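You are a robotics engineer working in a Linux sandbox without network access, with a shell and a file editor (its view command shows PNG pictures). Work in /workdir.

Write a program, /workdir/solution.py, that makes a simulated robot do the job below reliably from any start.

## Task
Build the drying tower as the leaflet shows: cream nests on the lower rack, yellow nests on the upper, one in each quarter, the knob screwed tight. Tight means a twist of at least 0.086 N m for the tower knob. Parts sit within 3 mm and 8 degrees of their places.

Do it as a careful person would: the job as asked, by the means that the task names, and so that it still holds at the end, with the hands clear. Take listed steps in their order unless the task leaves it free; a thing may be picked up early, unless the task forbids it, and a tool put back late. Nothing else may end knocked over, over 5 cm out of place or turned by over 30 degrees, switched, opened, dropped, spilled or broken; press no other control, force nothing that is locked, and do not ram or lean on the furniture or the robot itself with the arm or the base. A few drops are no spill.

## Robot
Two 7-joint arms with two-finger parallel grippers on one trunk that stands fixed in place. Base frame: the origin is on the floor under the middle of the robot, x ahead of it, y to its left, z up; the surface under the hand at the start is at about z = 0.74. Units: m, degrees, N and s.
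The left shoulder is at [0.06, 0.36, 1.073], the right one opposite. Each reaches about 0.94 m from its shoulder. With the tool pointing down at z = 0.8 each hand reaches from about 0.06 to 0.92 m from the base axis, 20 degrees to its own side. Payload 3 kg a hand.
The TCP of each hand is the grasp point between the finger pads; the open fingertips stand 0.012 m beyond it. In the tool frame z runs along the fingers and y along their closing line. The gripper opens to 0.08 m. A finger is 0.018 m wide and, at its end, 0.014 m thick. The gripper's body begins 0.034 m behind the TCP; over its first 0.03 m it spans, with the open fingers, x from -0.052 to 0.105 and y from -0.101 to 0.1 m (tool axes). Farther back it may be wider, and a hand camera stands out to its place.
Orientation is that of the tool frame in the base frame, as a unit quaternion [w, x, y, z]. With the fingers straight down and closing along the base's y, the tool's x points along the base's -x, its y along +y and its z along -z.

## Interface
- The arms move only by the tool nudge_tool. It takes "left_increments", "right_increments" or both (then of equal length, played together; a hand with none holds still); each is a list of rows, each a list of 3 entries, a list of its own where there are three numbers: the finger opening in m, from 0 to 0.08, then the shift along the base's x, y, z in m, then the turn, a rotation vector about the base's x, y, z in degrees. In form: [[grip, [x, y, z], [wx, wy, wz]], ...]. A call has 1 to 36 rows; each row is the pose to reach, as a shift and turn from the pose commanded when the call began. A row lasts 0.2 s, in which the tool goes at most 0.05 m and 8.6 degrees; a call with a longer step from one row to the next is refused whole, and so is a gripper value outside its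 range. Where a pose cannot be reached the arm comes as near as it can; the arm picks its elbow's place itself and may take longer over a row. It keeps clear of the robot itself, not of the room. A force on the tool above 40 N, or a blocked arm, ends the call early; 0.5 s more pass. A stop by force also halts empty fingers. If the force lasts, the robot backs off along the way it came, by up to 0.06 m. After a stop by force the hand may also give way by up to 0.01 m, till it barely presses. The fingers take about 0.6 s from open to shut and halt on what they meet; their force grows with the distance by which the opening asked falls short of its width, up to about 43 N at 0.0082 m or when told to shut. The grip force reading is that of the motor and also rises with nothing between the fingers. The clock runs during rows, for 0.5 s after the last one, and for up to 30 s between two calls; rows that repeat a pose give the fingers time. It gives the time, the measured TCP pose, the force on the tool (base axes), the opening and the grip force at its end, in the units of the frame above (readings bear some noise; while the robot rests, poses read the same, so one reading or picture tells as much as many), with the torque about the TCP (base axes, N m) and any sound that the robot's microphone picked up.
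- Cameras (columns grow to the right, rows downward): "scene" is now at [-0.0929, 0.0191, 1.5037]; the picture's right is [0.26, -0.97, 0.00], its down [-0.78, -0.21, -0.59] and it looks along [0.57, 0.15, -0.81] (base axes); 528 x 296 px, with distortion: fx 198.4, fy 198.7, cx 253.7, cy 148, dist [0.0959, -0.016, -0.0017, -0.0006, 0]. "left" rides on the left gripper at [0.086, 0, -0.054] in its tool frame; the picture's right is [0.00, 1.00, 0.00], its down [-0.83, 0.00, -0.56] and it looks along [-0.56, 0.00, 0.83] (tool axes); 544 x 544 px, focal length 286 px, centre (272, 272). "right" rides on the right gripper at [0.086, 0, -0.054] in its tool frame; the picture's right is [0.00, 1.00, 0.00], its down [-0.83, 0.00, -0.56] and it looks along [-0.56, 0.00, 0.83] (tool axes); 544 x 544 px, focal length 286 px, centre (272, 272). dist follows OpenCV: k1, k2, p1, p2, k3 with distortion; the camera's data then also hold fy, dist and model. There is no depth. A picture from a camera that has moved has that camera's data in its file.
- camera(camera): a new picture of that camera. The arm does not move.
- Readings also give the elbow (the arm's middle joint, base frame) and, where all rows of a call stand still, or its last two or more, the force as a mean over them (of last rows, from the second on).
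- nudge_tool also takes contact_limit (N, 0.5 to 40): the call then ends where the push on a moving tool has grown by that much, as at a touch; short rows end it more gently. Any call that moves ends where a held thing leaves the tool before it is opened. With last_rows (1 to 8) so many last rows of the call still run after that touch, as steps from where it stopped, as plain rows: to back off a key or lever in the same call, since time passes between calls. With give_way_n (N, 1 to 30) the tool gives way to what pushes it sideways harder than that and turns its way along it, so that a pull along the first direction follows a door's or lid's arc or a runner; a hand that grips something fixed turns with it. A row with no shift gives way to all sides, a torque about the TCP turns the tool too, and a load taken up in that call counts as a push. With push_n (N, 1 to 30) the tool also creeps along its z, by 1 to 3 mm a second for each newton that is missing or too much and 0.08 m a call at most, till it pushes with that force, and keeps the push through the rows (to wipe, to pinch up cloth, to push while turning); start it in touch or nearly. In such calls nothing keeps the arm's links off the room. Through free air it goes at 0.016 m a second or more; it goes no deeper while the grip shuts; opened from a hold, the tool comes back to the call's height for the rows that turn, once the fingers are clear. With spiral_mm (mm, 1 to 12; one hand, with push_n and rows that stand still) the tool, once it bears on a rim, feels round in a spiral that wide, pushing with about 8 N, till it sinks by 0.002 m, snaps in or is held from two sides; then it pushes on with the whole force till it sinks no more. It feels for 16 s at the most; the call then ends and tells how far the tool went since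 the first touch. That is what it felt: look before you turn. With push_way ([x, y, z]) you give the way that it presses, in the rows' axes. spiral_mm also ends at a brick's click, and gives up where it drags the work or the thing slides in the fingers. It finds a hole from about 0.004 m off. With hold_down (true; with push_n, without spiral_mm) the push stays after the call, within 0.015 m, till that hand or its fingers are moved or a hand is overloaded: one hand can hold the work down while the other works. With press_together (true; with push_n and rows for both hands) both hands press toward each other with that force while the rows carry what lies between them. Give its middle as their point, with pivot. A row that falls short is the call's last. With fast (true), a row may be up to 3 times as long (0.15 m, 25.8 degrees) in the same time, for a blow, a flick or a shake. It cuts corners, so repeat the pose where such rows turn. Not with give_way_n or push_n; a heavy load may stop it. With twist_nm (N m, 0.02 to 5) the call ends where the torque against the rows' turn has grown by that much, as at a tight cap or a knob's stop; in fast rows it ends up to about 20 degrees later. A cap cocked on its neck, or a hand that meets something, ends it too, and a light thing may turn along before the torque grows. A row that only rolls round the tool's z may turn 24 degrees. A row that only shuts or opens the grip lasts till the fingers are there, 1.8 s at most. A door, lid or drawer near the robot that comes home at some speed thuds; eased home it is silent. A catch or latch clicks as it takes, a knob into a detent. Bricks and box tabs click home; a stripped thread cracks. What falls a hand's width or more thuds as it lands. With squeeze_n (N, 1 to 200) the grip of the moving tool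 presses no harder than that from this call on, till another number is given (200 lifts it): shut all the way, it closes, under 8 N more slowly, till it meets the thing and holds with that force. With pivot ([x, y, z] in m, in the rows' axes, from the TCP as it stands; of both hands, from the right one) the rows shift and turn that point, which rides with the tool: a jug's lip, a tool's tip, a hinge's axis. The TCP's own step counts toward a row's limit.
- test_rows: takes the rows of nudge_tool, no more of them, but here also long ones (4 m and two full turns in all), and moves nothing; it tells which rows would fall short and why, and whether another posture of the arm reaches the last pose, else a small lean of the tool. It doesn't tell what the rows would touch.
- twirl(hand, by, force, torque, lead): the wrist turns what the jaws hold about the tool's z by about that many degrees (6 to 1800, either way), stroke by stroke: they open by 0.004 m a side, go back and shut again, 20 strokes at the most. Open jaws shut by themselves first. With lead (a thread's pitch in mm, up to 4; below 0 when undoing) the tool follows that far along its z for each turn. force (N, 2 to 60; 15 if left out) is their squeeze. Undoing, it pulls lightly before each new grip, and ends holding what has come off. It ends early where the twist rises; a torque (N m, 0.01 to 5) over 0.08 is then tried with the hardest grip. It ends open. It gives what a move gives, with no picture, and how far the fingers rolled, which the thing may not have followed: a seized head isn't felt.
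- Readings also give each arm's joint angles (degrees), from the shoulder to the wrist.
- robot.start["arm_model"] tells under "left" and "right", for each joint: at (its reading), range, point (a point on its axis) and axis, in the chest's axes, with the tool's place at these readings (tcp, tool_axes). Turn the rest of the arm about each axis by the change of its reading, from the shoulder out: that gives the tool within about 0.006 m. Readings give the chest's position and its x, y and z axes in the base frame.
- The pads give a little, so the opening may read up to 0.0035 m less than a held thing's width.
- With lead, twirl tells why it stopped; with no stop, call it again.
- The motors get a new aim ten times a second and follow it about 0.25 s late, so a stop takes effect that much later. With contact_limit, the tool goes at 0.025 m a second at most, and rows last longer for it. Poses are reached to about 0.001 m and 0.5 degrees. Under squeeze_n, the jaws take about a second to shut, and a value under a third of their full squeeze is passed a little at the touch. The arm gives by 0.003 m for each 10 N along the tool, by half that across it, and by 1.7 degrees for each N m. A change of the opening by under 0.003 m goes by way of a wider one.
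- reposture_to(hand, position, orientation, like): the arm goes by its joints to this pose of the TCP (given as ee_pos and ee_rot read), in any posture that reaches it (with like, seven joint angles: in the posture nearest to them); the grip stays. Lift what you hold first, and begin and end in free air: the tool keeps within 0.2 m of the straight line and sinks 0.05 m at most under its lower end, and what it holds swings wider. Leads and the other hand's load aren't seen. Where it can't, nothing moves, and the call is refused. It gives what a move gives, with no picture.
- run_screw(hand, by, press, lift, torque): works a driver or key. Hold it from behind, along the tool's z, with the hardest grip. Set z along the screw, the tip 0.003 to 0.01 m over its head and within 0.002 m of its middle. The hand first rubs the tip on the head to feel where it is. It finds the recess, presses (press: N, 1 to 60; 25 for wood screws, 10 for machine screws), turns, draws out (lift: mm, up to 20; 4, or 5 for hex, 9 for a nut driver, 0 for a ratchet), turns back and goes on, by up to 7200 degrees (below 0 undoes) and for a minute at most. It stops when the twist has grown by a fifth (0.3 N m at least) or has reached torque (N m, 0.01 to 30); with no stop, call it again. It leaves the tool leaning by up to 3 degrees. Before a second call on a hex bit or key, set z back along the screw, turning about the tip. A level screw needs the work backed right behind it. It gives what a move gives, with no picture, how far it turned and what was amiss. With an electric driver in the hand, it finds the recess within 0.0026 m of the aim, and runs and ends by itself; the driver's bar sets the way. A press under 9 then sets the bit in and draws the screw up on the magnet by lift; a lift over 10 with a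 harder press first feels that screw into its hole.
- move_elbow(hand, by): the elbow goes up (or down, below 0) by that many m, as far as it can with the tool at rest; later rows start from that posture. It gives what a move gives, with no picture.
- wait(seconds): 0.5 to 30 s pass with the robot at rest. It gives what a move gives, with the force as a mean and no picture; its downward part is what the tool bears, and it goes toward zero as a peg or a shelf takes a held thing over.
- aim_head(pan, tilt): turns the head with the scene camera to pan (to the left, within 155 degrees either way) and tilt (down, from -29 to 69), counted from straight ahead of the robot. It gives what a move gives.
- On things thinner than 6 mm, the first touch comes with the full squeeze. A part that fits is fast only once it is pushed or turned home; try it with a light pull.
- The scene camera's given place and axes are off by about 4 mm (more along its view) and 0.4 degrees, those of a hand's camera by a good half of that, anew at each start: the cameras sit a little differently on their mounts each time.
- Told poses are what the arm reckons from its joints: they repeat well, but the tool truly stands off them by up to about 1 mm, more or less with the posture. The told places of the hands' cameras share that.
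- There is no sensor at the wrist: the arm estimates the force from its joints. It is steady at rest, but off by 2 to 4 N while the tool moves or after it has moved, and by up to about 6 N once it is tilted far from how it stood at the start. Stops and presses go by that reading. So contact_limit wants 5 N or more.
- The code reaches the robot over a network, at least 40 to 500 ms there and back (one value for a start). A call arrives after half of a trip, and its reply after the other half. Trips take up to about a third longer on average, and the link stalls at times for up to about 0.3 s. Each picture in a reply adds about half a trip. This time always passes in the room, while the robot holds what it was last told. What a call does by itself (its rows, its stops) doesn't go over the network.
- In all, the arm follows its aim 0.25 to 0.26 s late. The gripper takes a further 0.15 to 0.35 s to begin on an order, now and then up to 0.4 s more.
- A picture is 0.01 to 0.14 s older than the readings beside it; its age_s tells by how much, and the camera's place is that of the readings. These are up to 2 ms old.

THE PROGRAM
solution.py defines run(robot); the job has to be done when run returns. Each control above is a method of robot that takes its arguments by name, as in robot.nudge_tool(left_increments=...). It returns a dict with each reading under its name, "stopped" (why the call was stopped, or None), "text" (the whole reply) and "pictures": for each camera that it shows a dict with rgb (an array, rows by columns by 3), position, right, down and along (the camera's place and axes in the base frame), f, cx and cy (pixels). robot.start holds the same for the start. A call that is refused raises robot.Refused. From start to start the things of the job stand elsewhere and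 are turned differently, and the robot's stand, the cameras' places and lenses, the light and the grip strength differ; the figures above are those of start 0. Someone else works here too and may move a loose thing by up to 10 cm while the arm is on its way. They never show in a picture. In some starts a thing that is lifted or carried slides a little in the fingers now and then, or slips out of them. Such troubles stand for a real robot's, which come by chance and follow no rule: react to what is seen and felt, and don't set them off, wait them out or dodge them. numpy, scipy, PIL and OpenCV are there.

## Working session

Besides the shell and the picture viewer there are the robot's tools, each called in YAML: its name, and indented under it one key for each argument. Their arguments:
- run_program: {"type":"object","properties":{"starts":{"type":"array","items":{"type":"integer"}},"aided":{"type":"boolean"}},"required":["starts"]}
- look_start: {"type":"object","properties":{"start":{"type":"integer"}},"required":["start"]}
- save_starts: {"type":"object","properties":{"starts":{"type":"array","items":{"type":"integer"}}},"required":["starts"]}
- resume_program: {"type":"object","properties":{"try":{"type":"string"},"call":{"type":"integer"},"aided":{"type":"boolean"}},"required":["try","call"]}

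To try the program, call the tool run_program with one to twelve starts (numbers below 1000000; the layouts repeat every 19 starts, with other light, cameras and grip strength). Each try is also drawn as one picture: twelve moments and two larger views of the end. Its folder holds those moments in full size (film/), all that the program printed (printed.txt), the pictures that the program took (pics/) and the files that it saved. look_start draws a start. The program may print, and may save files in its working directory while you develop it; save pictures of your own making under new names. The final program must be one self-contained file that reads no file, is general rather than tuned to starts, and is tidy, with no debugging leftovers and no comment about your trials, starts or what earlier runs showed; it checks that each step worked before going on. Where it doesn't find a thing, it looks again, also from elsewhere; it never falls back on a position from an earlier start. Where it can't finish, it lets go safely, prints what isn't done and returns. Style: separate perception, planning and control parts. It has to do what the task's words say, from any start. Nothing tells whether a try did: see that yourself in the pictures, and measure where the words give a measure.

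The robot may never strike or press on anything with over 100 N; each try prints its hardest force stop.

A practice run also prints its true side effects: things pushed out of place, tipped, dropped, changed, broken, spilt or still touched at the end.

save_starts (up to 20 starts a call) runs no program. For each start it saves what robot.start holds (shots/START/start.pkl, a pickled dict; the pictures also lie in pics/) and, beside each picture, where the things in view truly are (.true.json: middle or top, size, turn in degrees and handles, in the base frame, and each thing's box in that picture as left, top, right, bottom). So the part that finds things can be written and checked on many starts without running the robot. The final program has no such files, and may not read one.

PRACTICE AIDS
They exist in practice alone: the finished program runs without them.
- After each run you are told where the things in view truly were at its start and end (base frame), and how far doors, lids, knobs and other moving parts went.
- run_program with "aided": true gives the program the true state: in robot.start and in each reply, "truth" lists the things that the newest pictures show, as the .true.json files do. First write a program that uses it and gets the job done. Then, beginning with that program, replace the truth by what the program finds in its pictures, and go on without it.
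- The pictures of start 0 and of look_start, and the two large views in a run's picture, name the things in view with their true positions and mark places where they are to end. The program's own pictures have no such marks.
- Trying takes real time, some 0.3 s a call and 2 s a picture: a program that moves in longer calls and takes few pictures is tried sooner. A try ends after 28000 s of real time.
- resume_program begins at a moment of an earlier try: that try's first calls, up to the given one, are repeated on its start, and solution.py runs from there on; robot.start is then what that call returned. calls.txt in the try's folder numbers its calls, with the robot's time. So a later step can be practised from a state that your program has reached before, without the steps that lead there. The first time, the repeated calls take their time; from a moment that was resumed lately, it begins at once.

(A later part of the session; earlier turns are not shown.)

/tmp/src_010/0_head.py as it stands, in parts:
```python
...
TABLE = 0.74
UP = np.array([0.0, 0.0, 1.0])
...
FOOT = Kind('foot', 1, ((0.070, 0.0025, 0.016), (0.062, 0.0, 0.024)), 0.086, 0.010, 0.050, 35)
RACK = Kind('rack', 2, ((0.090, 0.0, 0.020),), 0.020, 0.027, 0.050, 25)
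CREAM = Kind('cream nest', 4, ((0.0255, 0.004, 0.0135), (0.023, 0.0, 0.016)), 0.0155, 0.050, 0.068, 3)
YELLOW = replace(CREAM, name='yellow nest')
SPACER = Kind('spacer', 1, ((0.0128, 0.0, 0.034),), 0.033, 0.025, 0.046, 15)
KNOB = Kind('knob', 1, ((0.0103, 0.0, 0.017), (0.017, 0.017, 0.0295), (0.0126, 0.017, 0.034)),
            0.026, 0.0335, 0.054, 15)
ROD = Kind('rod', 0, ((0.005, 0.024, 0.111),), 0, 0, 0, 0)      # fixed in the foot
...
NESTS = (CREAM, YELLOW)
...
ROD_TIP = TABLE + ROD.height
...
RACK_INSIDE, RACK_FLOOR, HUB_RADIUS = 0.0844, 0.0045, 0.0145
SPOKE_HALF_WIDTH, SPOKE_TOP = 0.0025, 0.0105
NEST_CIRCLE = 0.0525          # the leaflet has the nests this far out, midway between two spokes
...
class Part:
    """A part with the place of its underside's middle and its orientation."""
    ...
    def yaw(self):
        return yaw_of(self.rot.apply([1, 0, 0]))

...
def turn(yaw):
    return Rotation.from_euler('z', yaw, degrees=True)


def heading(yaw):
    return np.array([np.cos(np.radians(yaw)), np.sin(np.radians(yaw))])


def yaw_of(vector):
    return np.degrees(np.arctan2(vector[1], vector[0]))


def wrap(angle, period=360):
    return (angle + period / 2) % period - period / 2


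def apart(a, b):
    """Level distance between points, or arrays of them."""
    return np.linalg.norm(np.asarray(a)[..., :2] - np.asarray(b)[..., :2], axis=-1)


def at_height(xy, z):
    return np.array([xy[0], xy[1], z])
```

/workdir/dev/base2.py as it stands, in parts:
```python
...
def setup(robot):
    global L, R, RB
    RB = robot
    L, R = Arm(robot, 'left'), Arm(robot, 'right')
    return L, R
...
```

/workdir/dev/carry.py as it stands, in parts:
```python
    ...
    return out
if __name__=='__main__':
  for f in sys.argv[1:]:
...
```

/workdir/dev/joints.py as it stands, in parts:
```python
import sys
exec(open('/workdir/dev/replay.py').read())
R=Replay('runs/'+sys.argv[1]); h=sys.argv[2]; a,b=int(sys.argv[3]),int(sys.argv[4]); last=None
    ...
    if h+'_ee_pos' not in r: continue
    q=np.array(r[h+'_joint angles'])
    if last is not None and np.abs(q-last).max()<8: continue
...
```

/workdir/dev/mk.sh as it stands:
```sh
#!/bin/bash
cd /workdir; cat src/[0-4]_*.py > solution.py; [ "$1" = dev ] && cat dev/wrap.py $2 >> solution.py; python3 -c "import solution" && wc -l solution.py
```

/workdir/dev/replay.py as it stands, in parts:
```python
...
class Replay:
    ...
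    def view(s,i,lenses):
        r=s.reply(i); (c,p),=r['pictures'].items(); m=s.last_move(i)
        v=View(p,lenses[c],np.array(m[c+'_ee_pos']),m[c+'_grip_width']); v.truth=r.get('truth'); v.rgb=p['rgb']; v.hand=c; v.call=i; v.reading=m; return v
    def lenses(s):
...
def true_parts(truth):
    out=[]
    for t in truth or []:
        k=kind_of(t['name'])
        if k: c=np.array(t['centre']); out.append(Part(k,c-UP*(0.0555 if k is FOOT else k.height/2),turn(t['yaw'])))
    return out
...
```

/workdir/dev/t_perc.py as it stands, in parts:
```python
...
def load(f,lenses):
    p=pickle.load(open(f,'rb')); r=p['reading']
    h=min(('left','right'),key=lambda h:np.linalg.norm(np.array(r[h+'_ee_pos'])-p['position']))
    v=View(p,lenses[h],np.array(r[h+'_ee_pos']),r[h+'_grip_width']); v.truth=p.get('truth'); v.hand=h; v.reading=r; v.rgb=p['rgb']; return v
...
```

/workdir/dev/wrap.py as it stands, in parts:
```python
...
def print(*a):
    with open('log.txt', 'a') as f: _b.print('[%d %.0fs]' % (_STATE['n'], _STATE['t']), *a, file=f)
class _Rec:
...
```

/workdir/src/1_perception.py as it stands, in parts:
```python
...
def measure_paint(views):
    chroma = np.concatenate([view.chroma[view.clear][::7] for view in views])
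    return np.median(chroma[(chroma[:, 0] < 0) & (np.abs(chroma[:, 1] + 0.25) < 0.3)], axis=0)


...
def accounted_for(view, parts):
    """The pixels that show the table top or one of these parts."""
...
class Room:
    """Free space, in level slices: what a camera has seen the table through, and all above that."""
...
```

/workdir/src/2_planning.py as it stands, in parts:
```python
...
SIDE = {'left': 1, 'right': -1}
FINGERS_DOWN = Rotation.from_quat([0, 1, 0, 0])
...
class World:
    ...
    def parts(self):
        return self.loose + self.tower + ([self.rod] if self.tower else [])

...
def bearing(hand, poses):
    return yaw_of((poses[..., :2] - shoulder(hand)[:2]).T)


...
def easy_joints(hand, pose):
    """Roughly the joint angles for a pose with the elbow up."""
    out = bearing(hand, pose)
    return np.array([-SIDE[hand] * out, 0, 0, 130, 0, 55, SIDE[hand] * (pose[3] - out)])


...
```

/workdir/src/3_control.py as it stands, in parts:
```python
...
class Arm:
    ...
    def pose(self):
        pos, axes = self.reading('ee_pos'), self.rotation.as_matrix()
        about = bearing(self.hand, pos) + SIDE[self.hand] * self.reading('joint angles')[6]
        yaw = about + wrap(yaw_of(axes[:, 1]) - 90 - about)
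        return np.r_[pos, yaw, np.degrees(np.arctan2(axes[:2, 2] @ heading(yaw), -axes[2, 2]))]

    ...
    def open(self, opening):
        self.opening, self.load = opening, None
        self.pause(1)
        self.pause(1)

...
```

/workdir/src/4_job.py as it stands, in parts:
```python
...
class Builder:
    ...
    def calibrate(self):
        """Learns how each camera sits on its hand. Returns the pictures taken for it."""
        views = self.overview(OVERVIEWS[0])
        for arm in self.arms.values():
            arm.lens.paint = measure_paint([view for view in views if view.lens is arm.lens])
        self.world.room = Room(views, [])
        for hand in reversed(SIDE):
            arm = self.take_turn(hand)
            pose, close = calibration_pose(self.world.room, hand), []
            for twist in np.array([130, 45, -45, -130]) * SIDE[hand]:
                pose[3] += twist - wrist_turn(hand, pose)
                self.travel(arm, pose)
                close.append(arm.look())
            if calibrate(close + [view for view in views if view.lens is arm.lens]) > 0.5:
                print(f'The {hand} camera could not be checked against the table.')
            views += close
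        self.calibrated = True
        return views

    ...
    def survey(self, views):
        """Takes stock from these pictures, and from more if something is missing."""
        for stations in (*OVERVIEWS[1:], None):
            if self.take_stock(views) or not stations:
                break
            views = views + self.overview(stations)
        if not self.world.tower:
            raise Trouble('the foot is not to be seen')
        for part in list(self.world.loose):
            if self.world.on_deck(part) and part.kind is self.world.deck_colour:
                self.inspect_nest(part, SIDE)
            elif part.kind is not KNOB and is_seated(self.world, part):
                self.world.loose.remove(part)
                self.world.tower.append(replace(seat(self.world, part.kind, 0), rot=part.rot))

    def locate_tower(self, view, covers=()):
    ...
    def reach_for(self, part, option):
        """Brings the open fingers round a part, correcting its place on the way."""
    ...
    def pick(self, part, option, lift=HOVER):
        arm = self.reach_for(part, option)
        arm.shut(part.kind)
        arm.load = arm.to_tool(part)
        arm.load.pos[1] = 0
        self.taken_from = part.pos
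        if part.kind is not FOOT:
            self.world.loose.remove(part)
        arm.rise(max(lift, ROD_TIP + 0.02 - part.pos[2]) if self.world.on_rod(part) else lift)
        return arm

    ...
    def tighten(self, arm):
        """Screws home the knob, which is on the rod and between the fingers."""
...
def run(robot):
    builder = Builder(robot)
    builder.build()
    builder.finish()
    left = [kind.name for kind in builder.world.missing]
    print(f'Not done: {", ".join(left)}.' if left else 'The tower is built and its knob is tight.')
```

```bash
cd /workdir && python3 - <<'E'
def sub(path, old, new, count=1):
    s=open(path).read(); assert s.count(old)>=1, (path, old); open(path,'w').write(s.replace(old,new,count))
J='src/4_job.py'
sub(J,'''            world.loose.remove(part)
            return self.tighten(self.reach_for(part, option))
''','''            arm = self.reach_for(part, option)
            world.loose.remove(part)
            return self.tighten(arm)
''')
E
cat > dev/mock.py <<'E'
"""A kinematic stand-in for the robot with flat-shaded pictures, to catch logic errors offline."""
import sys,time,traceback
exec(open('/workdir/dev/replay.py').read())
PAINT=np.array([80,120,95.])
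def col(r,b,g=110): return g*np.array([np.exp(r)*PAINT[0]/PAINT[1],1,np.exp(b)*PAINT[2]/PAINT[1]])
COL={FOOT:col(.55,-.1,70),RACK:col(1.0,.6,45),CREAM:col(.26,-.03,190),YELLOW:col(.45,-1.4,170),SPACER:col(-.05,-.5,130),KNOB:col(1.3,0,50),ROD:col(.42,.25,120),'wood':col(.55,-.1,80)}
rng0=np.random.default_rng(0); TEX=cv2.GaussianBlur(rng0.normal(size=(1000,1200)).astype(np.float32),(0,0),1.5); TEX/=TEX.std()
def hit(part,o,d,r,z0,z1):
    A=part.rot.as_matrix(); o=(o-part.pos)@A; d=d@A
    a=(d[:,:2]**2).sum(1)+1e-12; b=d[:,:2]@o[:2]; c=o[:2]@o[:2]-r*r; D=b*b-a*c; q=np.sqrt(np.maximum(D,0))
    dz=np.where(abs(d[:,2])<1e-9,1e-9,d[:,2]); u,v=(z0-o[2])/dz,(z1-o[2])/dz
    t0=np.maximum((-b-q)/a,np.minimum(u,v)); t1=np.minimum((-b+q)/a,np.maximum(u,v))
    return np.where((D>0)&(t1>t0)&(t0>0),t0,np.inf),o,d
class Mock:
    class Refused(Exception): pass
    def __init__(s,start,seed=0,hook=None):
        st=pickle.load(open(f'/workdir/shots/{start}/start.pkl','rb')); s.rng=np.random.default_rng(seed); s.hook=hook
        T={}
        for f in glob.glob(f'/workdir/shots/{start}/pics/*.true.json'):
            j=json.load(open(f))
            for t in (j if isinstance(j,list) else j['things']): T[(t['name'],*np.round(t['centre'],2))]=t
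        s.parts=true_parts(T.values())
        for p in s.parts: p.pos[2]=TABLE
        s.p={h:np.array(st[h+'_ee_pos']) for h in SIDE}; s.r={h:FINGERS_DOWN for h in SIDE}; s.w={h:.08 for h in SIDE}; s.yaw={h:0. for h in SIDE}
        s.held={h:None for h in SIDE}; s.t=0; s.n=0; s.start=s.reply(); s.turns=0
    @property
    def foot(s): return next(p for p in s.parts if p.kind is FOOT)
    def reply(s,stopped=None):
        r={'time_s':s.t,'stopped':stopped,'text':'','pictures':{}}; s.n+=1
        for h in SIDE:
            y=yaw_of(s.r[h].as_matrix()[:,1])-90; s.yaw[h]+=wrap(y-s.yaw[h])
            r.update({h+'_ee_pos':s.p[h].tolist(),h+'_ee_rot':np.roll(s.r[h].as_quat(),1).tolist(),h+'_grip_width':s.w[h],h+'_force':[0,0,0],
                      h+'_joint angles':easy_joints(h,np.r_[s.p[h],s.yaw[h],0]).tolist()})
        return r
    def floor(s,p):
        z=TABLE
        for q in s.parts:
            if q is p or any(q is (x and x[0]) for x in s.held.values()) or q.pos[2]>p.pos[2]+.006: continue
            d=apart(p.pos,q.pos)
            if d<.006 and q.kind not in NESTS: z=max(z,q.pos[2]+q.kind.height)
            elif q.kind is RACK and d<RACK_INSIDE: z=max(z,q.pos[2]+RACK_FLOOR)
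        return z
    def drop(s,h):
        p=s.held[h][0]; s.held[h]=None; mid=p.pos+p.rot.apply(UP)*p.kind.height/2; ax=p.rot.apply(UP)
        if p.kind is FOOT: p.pos[2]=TABLE; return
        if p.tilt<25: p.rot=turn(p.yaw); p.pos=at_height(mid,p.pos[2]); p.pos[2]=s.floor(p)
        elif p.tilt>150: p.rot=turn(p.yaw)*Rotation.from_rotvec([np.pi,0,0]); p.pos=at_height(mid,TABLE+p.kind.height)
        else: s.lay(p,mid,yaw_of(ax))
        if apart(p.pos,s.foot.pos)<.006:
            p.pos[:2]=s.foot.xy
            if p.kind is KNOB: p.pos[2]=ROD_TIP-.007; s.turns=0
        elif p.kind in NESTS: p.pos[:2]+=s.rng.normal(size=2)*.0007
    def lay(s,p,xy,yaw,base=TABLE):
        p.rot=turn(yaw)*Rotation.from_rotvec([0,np.pi/2,0]); p.pos=at_height(xy,base+p.kind.radius)-p.rot.apply(UP)*p.kind.height/2
    def nudge_tool(s,left_increments=None,right_increments=None,contact_limit=None,**k):
        h='left' if left_increments else 'right'; rows=left_increments or right_increments
        assert 1<=len(rows)<=36
        p0,r0=s.p[h].copy(),s.r[h]; pp,pr=np.zeros(3),Rotation.identity()
        for g,d,w in rows:
            R=Rotation.from_rotvec(w,degrees=True)
            if np.linalg.norm(d-pp)>.0501 or np.degrees((R*pr.inv()).magnitude())>8.61 or not 0<=g<=.08: raise s.Refused('row steps farther')
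            pp,pr=np.array(d),R
        for g,d,w in rows:
            s.t+=.2; s.p[h]=p0+d; s.r[h]=Rotation.from_rotvec(w,degrees=True)*r0; s.yaw[h]+=wrap(yaw_of(s.r[h].as_matrix()[:,1])-90-s.yaw[h])
            if s.held[h] and g>0: s.drop(h)
            if g==0 and not s.held[h]:
                c=[(np.linalg.norm(p.pos+p.rot.apply(UP)*(p.kind.grip_z if p.tilt<30 else p.kind.height/2)-s.p[h]),i) for i,p in enumerate(s.parts)]; dd,i=min(c)
                if dd<.02 and s.w[h]>.01:
                    p=s.parts[i]; b=s.r[h].inv(); rel=b.apply(p.pos-s.p[h]); rel[1]=0; s.held[h]=(p,rel,b*p.rot); s.w[h]=p.kind.width
                else: s.w[h]=0
            elif g>0: s.w[h]=g
            if s.held[h]:
                p,rel,rr=s.held[h]; p.pos=s.p[h]+s.r[h].apply(rel); p.rot=s.r[h]*rr
                if s.hook and s.hook(s,h,p): s.w[h]=0; return s.reply('the held thing left the tool')
        s.t+=.7; return s.reply()
    def reposture_to(s,hand,position,orientation,like):
        s.p[hand]=np.array(position); s.r[hand]=Rotation.from_quat(np.roll(orientation,-1)); s.t+=4
        s.yaw[hand]=bearing(hand,s.p[hand])+SIDE[hand]*like[6]; return s.reply()
    def test_rows(s,**k): return {'text':'all rows are reached','stopped':None}
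    def twirl(s,hand,by,force,torque=None,lead=None):
        if s.held[hand]: s.drop(hand)
        k=next(p for p in s.parts if p.kind is KNOB); s.turns+=1; s.t+=60; s.w[hand]=.042
        if apart(k.pos,s.foot.pos)<.006 and s.turns>=3: k.pos[2]=s.floor(k); return s.reply('the twist at the wrist rose to the torque asked for')
        return s.reply('turned as much as was asked')
    def camera(s,camera):
        h=camera; A=s.r[h].as_matrix(); o=s.p[h]+A@[.086,0,-.054]; al=np.array([-.56,0,.83]); al/=np.linalg.norm(al)
        ax=np.array([A@[0,1,0],A@[-al[2],0,al[0]],A@al]); px=np.indices((544,544))[::-1].reshape(2,-1).T
        d=np.c_[(px-271.5)/286,np.ones(len(px))]@ax; t=np.where(d[:,2]<-1e-3,(TABLE-o[2])/np.minimum(d[:,2],-1e-3),9); q=o+d*t[:,None]
        on=(q[:,0]>.3)&(q[:,0]<.98)&(q[:,1]>-.42)&(q[:,1]<1.)
        tex=cv2.remap(TEX,((q[:,1]+.5)*750).astype(np.float32).reshape(544,544),(q[:,0]*750).astype(np.float32).reshape(544,544),cv2.INTER_LINEAR).ravel()
        im=np.where(on[:,None],PAINT*(1+.06*tex[:,None]),col(.62,-.05,50))
        for p in s.parts+[Part(ROD,s.foot.pos)]:
            m=p.pos+p.rot.apply(UP)*p.kind.height/2-o; rr=np.hypot(p.kind.radius,p.kind.height/2)
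            idx=np.flatnonzero((d@m)**2>(m@m-rr*rr)*(d*d).sum(1))
            if not len(idx): continue
            def put(tt,c):
                k=tt<t[idx]; t[idx[k]]=tt[k]; im[idx[k]]=c
            if p.kind is RACK:
                tt,oo,dd=hit(p,o,d[idx],.09,0,.02); X=lambda z:oo+dd*((z-oo[2])/dd[:,2])[:,None]
                lo,hi,sp=X(RACK_FLOOR),X(.02),X(SPOKE_TOP); inside=(np.hypot(*hi[:,:2].T)<RACK_INSIDE)
                mesh=inside&(np.hypot(*lo[:,:2].T)<RACK_INSIDE)&(np.maximum(np.minimum(lo,sp),-np.maximum(lo,sp))[:,:2].min(1)>SPOKE_HALF_WIDTH)
                tf=(RACK_FLOOR-oo[2])/dd[:,2]; put(np.where(mesh,tf,np.inf),COL[RACK]); put(np.where(mesh,np.inf,np.where(inside,tf,tt)),COL['wood'])
                put(hit(p,o,d[idx],HUB_RADIUS,0,.02)[0],COL['wood'])
            else:
                for cyl in p.kind.body: put(hit(p,o,d[idx],*cyl)[0],COL[p.kind])
        rgb=np.clip(im.reshape(544,544,3),0,255).astype(np.uint8); s.last=rgb; s.t+=.5
        return dict(s.reply(),pictures={h:dict(rgb=rgb,position=o,right=ax[0],down=ax[1],along=ax[2],f=286,cx=272,cy=272)})
    def verdict(s):
        f=s.foot; R=sorted((p for p in s.parts if p.kind is RACK),key=lambda p:p.pos[2]); e=[]
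        for p in s.parts:
            if p.kind in NESTS:
                r=R[p.kind is YELLOW]; a=yaw_of(p.xy-f.xy); a+=wrap(r.yaw+45-a,90); e.append(np.linalg.norm(p.pos-at_height(f.xy+NEST_CIRCLE*heading(a),r.pos[2]+RACK_FLOOR))*1000)
        return 'nests max %.1f'%max(e),[(p.kind.name[:3],round(float(p.pos[2]),3)) for p in s.parts if p.kind not in NESTS and apart(p.pos,f.pos)<.003]
def calibrate(views): views[0].lens.paint=measure_paint(views); return 0
def go(start,hook=None,quiet=('   in hand','stock','seated','The cream nest lies','The yellow nest lies'),setup=None):
    global print
    M=Mock(start,hook=hook); t0=time.time()
    if setup: setup(M)
    def print(*a):
        if not str(a[0]).startswith(quiet): builtins.print('  [%d %.0fs]'%(M.n,M.t),*a,flush=True)
    try: run(M)
    except Exception: traceback.print_exc()
    builtins.print(start,len(M.parts),M.verdict(),'%.0fs'%(time.time()-t0),flush=True); return M
if __name__=='__main__':
    for a in sys.argv[1:]: go(int(a))
E
ls shots/0 shots/0/pics; python3 -c "
import json;j=json.load(open('shots/0/pics/000_scene.true.json'));print(type(j), str(j)[:400])"; OMP_NUM_THREADS=1 timeout 550 python3 dev/mock.py 0
```

```text
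shots/0:
pics
start.pkl

shots/0/pics:
000_left.json
000_left.png
000_left.true.json
000_right.json
000_right.png
000_right.true.json
000_scene.json
000_scene.png
000_scene.true.json
<class 'dict'> {'time_s': 0.0, 'things': [{'name': 'tower foot', 'centre': [0.574, 0.09, 0.796], 'size': [0.14, 0.14, 0.111], 'yaw': -101.0, 'tilt': 0, 'foot_top_z': [0.74, 0.851], 'box': [261, 114, 290, 140]}, {'name': 'pink mesh rack', 'centre': [0.408, 0.353, 0.75], 'size': [0.18, 0.18, 0.02], 'yaw': -90.0, 'tilt': 0, 'foot_top_z': [0.74, 0.76], 'box': [193, 128, 233, 160]}, {'name': 'cream steamed nest', 'ce
  [44 90s] The rack went 49.0 mm down the rod.
  [136 245s] The spacer went 62.0 mm down the rod.
  [154 273s] The rack went 35.0 mm down the rod.
  [246 422s] The knob went 8.0 mm down the rod.
  [255 612s] The tower is built and its knob is tight.
0 13 ('nests max 1.8', [('foo', 0.74), ('rac', 0.818), ('rac', 0.764), ('spa', 0.784), ('kno', 0.838)]) 36s
```

```bash
cd /workdir && export OMP_NUM_THREADS=1 OPENBLAS_NUM_THREADS=1; (timeout 570 python3 dev/mock.py 1 2 3 4 5 6 7 8 9 > /tmp/m1.txt 2>&1 &); timeout 570 python3 dev/mock.py 10 11 12 13 14 15 16 17 18 > /tmp/m2.txt 2>&1; sleep 5; cat /tmp/m1.txt /tmp/m2.txt | grep -v "down the rod" | cut -c1-200
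```

```text
  [143 260s] Moving a knob aside.
  [170 304s] Bringing a rack nearer.
  [181 321s] Trouble: something new lies by the rack.
  [328 763s] The tower is built and its knob is tight.
1 13 ('nests max 1.7', [('foo', 0.74), ('rac', 0.818), ('rac', 0.764), ('spa', 0.784), ('kno', 0.838)]) 54s
  [114 208s] Bringing a cream nest nearer.
  [252 447s] Bringing a yellow nest nearer.
  [302 711s] The tower is built and its knob is tight.
2 13 ('nests max 1.6', [('foo', 0.74), ('rac', 0.764), ('rac', 0.818), ('spa', 0.784), ('kno', 0.838)]) 36s
  [267 647s] The tower is built and its knob is tight.
3 13 ('nests max 1.6', [('foo', 0.74), ('rac', 0.818), ('rac', 0.764), ('spa', 0.784), ('kno', 0.838)]) 38s
  [29 64s] Moving the foot to where both hands can work on it.
  [279 661s] The tower is built and its knob is tight.
4 13 ('nests max 1.7', [('foo', 0.74), ('rac', 0.818), ('rac', 0.764), ('spa', 0.784), ('kno', 0.838)]) 44s
  [30 66s] Moving a yellow nest aside.
  [48 100s] Moving a spacer aside.
  [63 121s] Moving the foot to where both hands can work on it.
  [190 339s] Moving a knob aside.
  [296 517s] Bringing a yellow nest nearer.
  [343 766s] The tower is built and its knob is tight.
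5 13 ('nests max 1.6', [('foo', 0.74), ('rac', 0.764), ('rac', 0.818), ('spa', 0.784), ('kno', 0.838)]) 42s
  [30 65s] Moving a yellow nest aside.
  [158 284s] Moving a yellow nest aside.
  [296 698s] The tower is built and its knob is tight.
6 13 ('nests max 1.6', [('foo', 0.74), ('rac', 0.818), ('rac', 0.764), ('spa', 0.784), ('kno', 0.838)]) 40s
  [230 401s] Bringing a yellow nest nearer.
  [281 666s] The tower is built and its knob is tight.
7 13 ('nests max 1.8', [('foo', 0.74), ('rac', 0.818), ('rac', 0.764), ('spa', 0.784), ('kno', 0.838)]) 42s
  [30 66s] Moving a cream nest aside.
  [249 437s] Bringing a yellow nest nearer.
  [294 685s] The tower is built and its knob is tight.
8 13 ('nests max 1.6', [('foo', 0.74), ('rac', 0.764), ('rac', 0.818), ('spa', 0.784), ('kno', 0.838)]) 39s
  [141 251s] Moving a yellow nest aside.
  [276 657s] The tower is built and its knob is tight.
9 13 ('nests max 1.6', [('foo', 0.74), ('rac', 0.818), ('rac', 0.764), ('spa', 0.784), ('kno', 0.838)]) 42s
  [29 64s] Moving a yellow nest aside.
  [47 97s] Moving the foot to where both hands can work on it.
  [176 315s] Moving a yellow nest aside.
  [193 344s] Moving a knob aside.
  [329 754s] The tower is built and its knob is tight.
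10 13 ('nests max 1.5', [('foo', 0.74), ('rac', 0.764), ('rac', 0.818), ('spa', 0.784), ('kno', 0.838)]) 47s
  [144 263s] Moving a yellow nest aside.
  [173 317s] Bringing a rack nearer.
  [184 337s] Trouble: something new lies by the rack.
  [344 800s] The tower is built and its knob is tight.
11 13 ('nests max 1.6', [('foo', 0.74), ('rac', 0.818), ('rac', 0.764), ('spa', 0.784), ('kno', 0.838)]) 56s
  [206 369s] Bringing a yellow nest nearer.
  [241 426s] Bringing a yellow nest nearer.
  [289 681s] The tower is built and its knob is tight.
12 13 ('nests max 1.2', [('foo', 0.74), ('rac', 0.764), ('rac', 0.818), ('spa', 0.784), ('kno', 0.838)]) 39s
  [257 624s] The tower is built and its knob is tight.
13 13 ('nests max 1.7', [('foo', 0.74), ('rac', 0.764), ('rac', 0.818), ('spa', 0.784), ('kno', 0.838)]) 37s
  [30 64s] Moving the foot to where both hands can work on it.
  [166 307s] Moving a yellow nest aside.
  [298 709s] The tower is built and its knob is tight.
14 13 ('nests max 1.7', [('foo', 0.74), ('rac', 0.818), ('rac', 0.764), ('spa', 0.784), ('kno', 0.838)]) 40s
  [29 64s] Moving a spacer aside.
  [47 97s] Moving the foot to where both hands can work on it.
  [179 325s] Moving a yellow nest aside.
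  [286 511s] Bringing a yellow nest nearer.
  [332 760s] The tower is built and its knob is tight.
15 13 ('nests max 1.6', [('foo', 0.74), ('rac', 0.818), ('rac', 0.764), ('spa', 0.784), ('kno', 0.838)]) 46s
  [113 203s] Bringing a cream nest nearer.
  [158 284s] Moving a yellow nest aside.
  [295 696s] The tower is built and its knob is tight.
16 13 ('nests max 1.6', [('foo', 0.74), ('rac', 0.764), ('rac', 0.818), ('spa', 0.784), ('kno', 0.838)]) 40s
  [29 63s] Moving a spacer aside.
  [45 88s] Moving the foot to where both hands can work on it.
  [173 305s] Moving a yellow nest aside.
  [307 702s] The tower is built and its knob is tight.
17 13 ('nests max 1.7', [('foo', 0.74), ('rac', 0.818), ('rac', 0.764), ('spa', 0.784), ('kno', 0.838)]) 51s
  [266 646s] The tower is built and its knob is tight.
18 13 ('nests max 1.6', [('foo', 0.74), ('rac', 0.818), ('rac', 0.764), ('spa', 0.784), ('kno', 0.838)]) 36s
```

```bash
cd /workdir && export OMP_NUM_THREADS=1 OPENBLAS_NUM_THREADS=1; cat > /tmp/d1.py <<'E'
exec(open('/workdir/dev/mock.py').read().split("if __name__")[0])
old=Room.strangers
def st(self,view,parts,xy,reach):
    r=old(self,view,parts,xy,reach)
    if r:
        builtins.print(xy,view.tcp,[(p.kind.name[:3],p.pos.round(3)) for p in parts])
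        im=MM[0].last[...,::-1].copy(); m=view.clear&~accounted_for(view,parts); im2=im.copy(); im2[m]=(0,0,255); cv2.imwrite('/tmp/a.png',np.hstack([im,im2])); raise SystemExit
    return r
Room.strangers=st; MM=[]
oldp=Builder.pick
def pk(self,part,option,**k):
    builtins.print('pick',part.kind.name,part.pos.round(3),option.hand,option.pose.round(2),round(option.gap,3)); return oldp(self,part,option,**k)
Builder.pick=pk
go(1,setup=MM.append)
E
python3 /tmp/d1.py
```

```text
pick rack [0.569 0.389 0.74 ] left [  0.57   0.39   0.76 -40.95   0.  ] 0.057
  [44 91s] The rack went 49.0 mm down the rod.
pick cream nest [0.672 0.143 0.74 ] left [  0.67   0.14   0.76 -40.     0.  ] 0.033
pick cream nest [ 0.374 -0.079  0.74 ] right [ 3.7e-01 -8.0e-02  7.6e-01  1.2e+02  0.0e+00] 0.035
pick cream nest [ 0.472 -0.188  0.74 ] left [   0.47   -0.19    0.76 -140.      0.  ] 0.035
pick cream nest [ 0.357 -0.19   0.74 ] right [ 0.36 -0.19  0.76 50.    0.  ] 0.19
pick spacer [0.328 0.024 0.74 ] right [3.3e-01 2.0e-02 7.7e-01 7.0e+01 0.0e+00] 0.033
  [139 256s] The spacer went 62.0 mm down the rod.
  [143 260s] Moving a knob aside.
pick knob [ 0.535 -0.002  0.74 ] right [  0.53  -0.     0.77 110.     0.  ] 0.025
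pick rack [0.335 0.395 0.74 ] left [  0.33   0.39   0.76 -35.01 -24.  ] 0.223
  [170 304s] Bringing a rack nearer.
pick rack [0.39 0.4  0.74] left [  0.39   0.4    0.76 -39.99   0.  ] 0.127
[0.39004402 0.39998975] [0.39001478 0.4000341  0.81      ] [('yel', array([0.646, 0.013, 0.74 ])), ('yel', array([ 0.561, -0.082,  0.74 ])), ('yel', array([ 0.692, -0.133,  0.74 ])), ('yel', array([0.328, 0.164, 0.74 ])), ('kno', array([ 0.435, -0.065,  0.74 ])), ('rac', array([0.39, 0.4 , 0.74])), ('foo', array([0.474, 0.124, 0.74 ])), ('rac', array([0.474, 0.124, 0.764])), ('cre', array([0.511, 0.087, 0.768])), ('cre', array([0.437, 0.161, 0.768])), ('cre', array([0.436, 0.087, 0.768])), ('cre', array([0.512, 0.162, 0.768])), ('spa', array([0.474, 0.124, 0.784])), ('rod', array([0.474, 0.124, 0.74 ]))]
```

View /tmp/a.png

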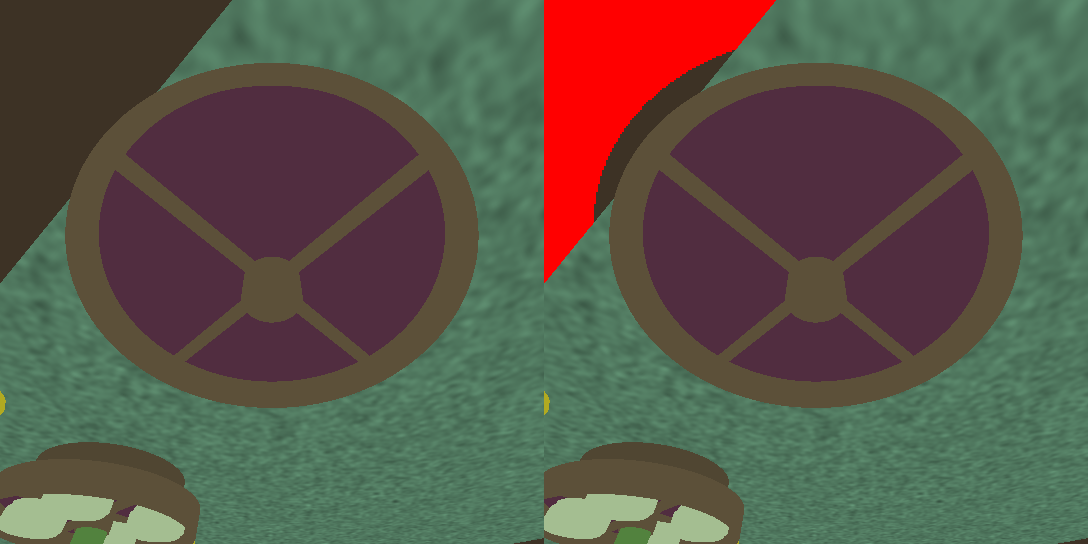

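```bash
cd /workdir && sed -i 's/on=(q\[:,0\]>.3)/on=(q[:,0]>.22)/' dev/mock.py && dev/mk.sh dev
```

```text
1575 solution.py
```

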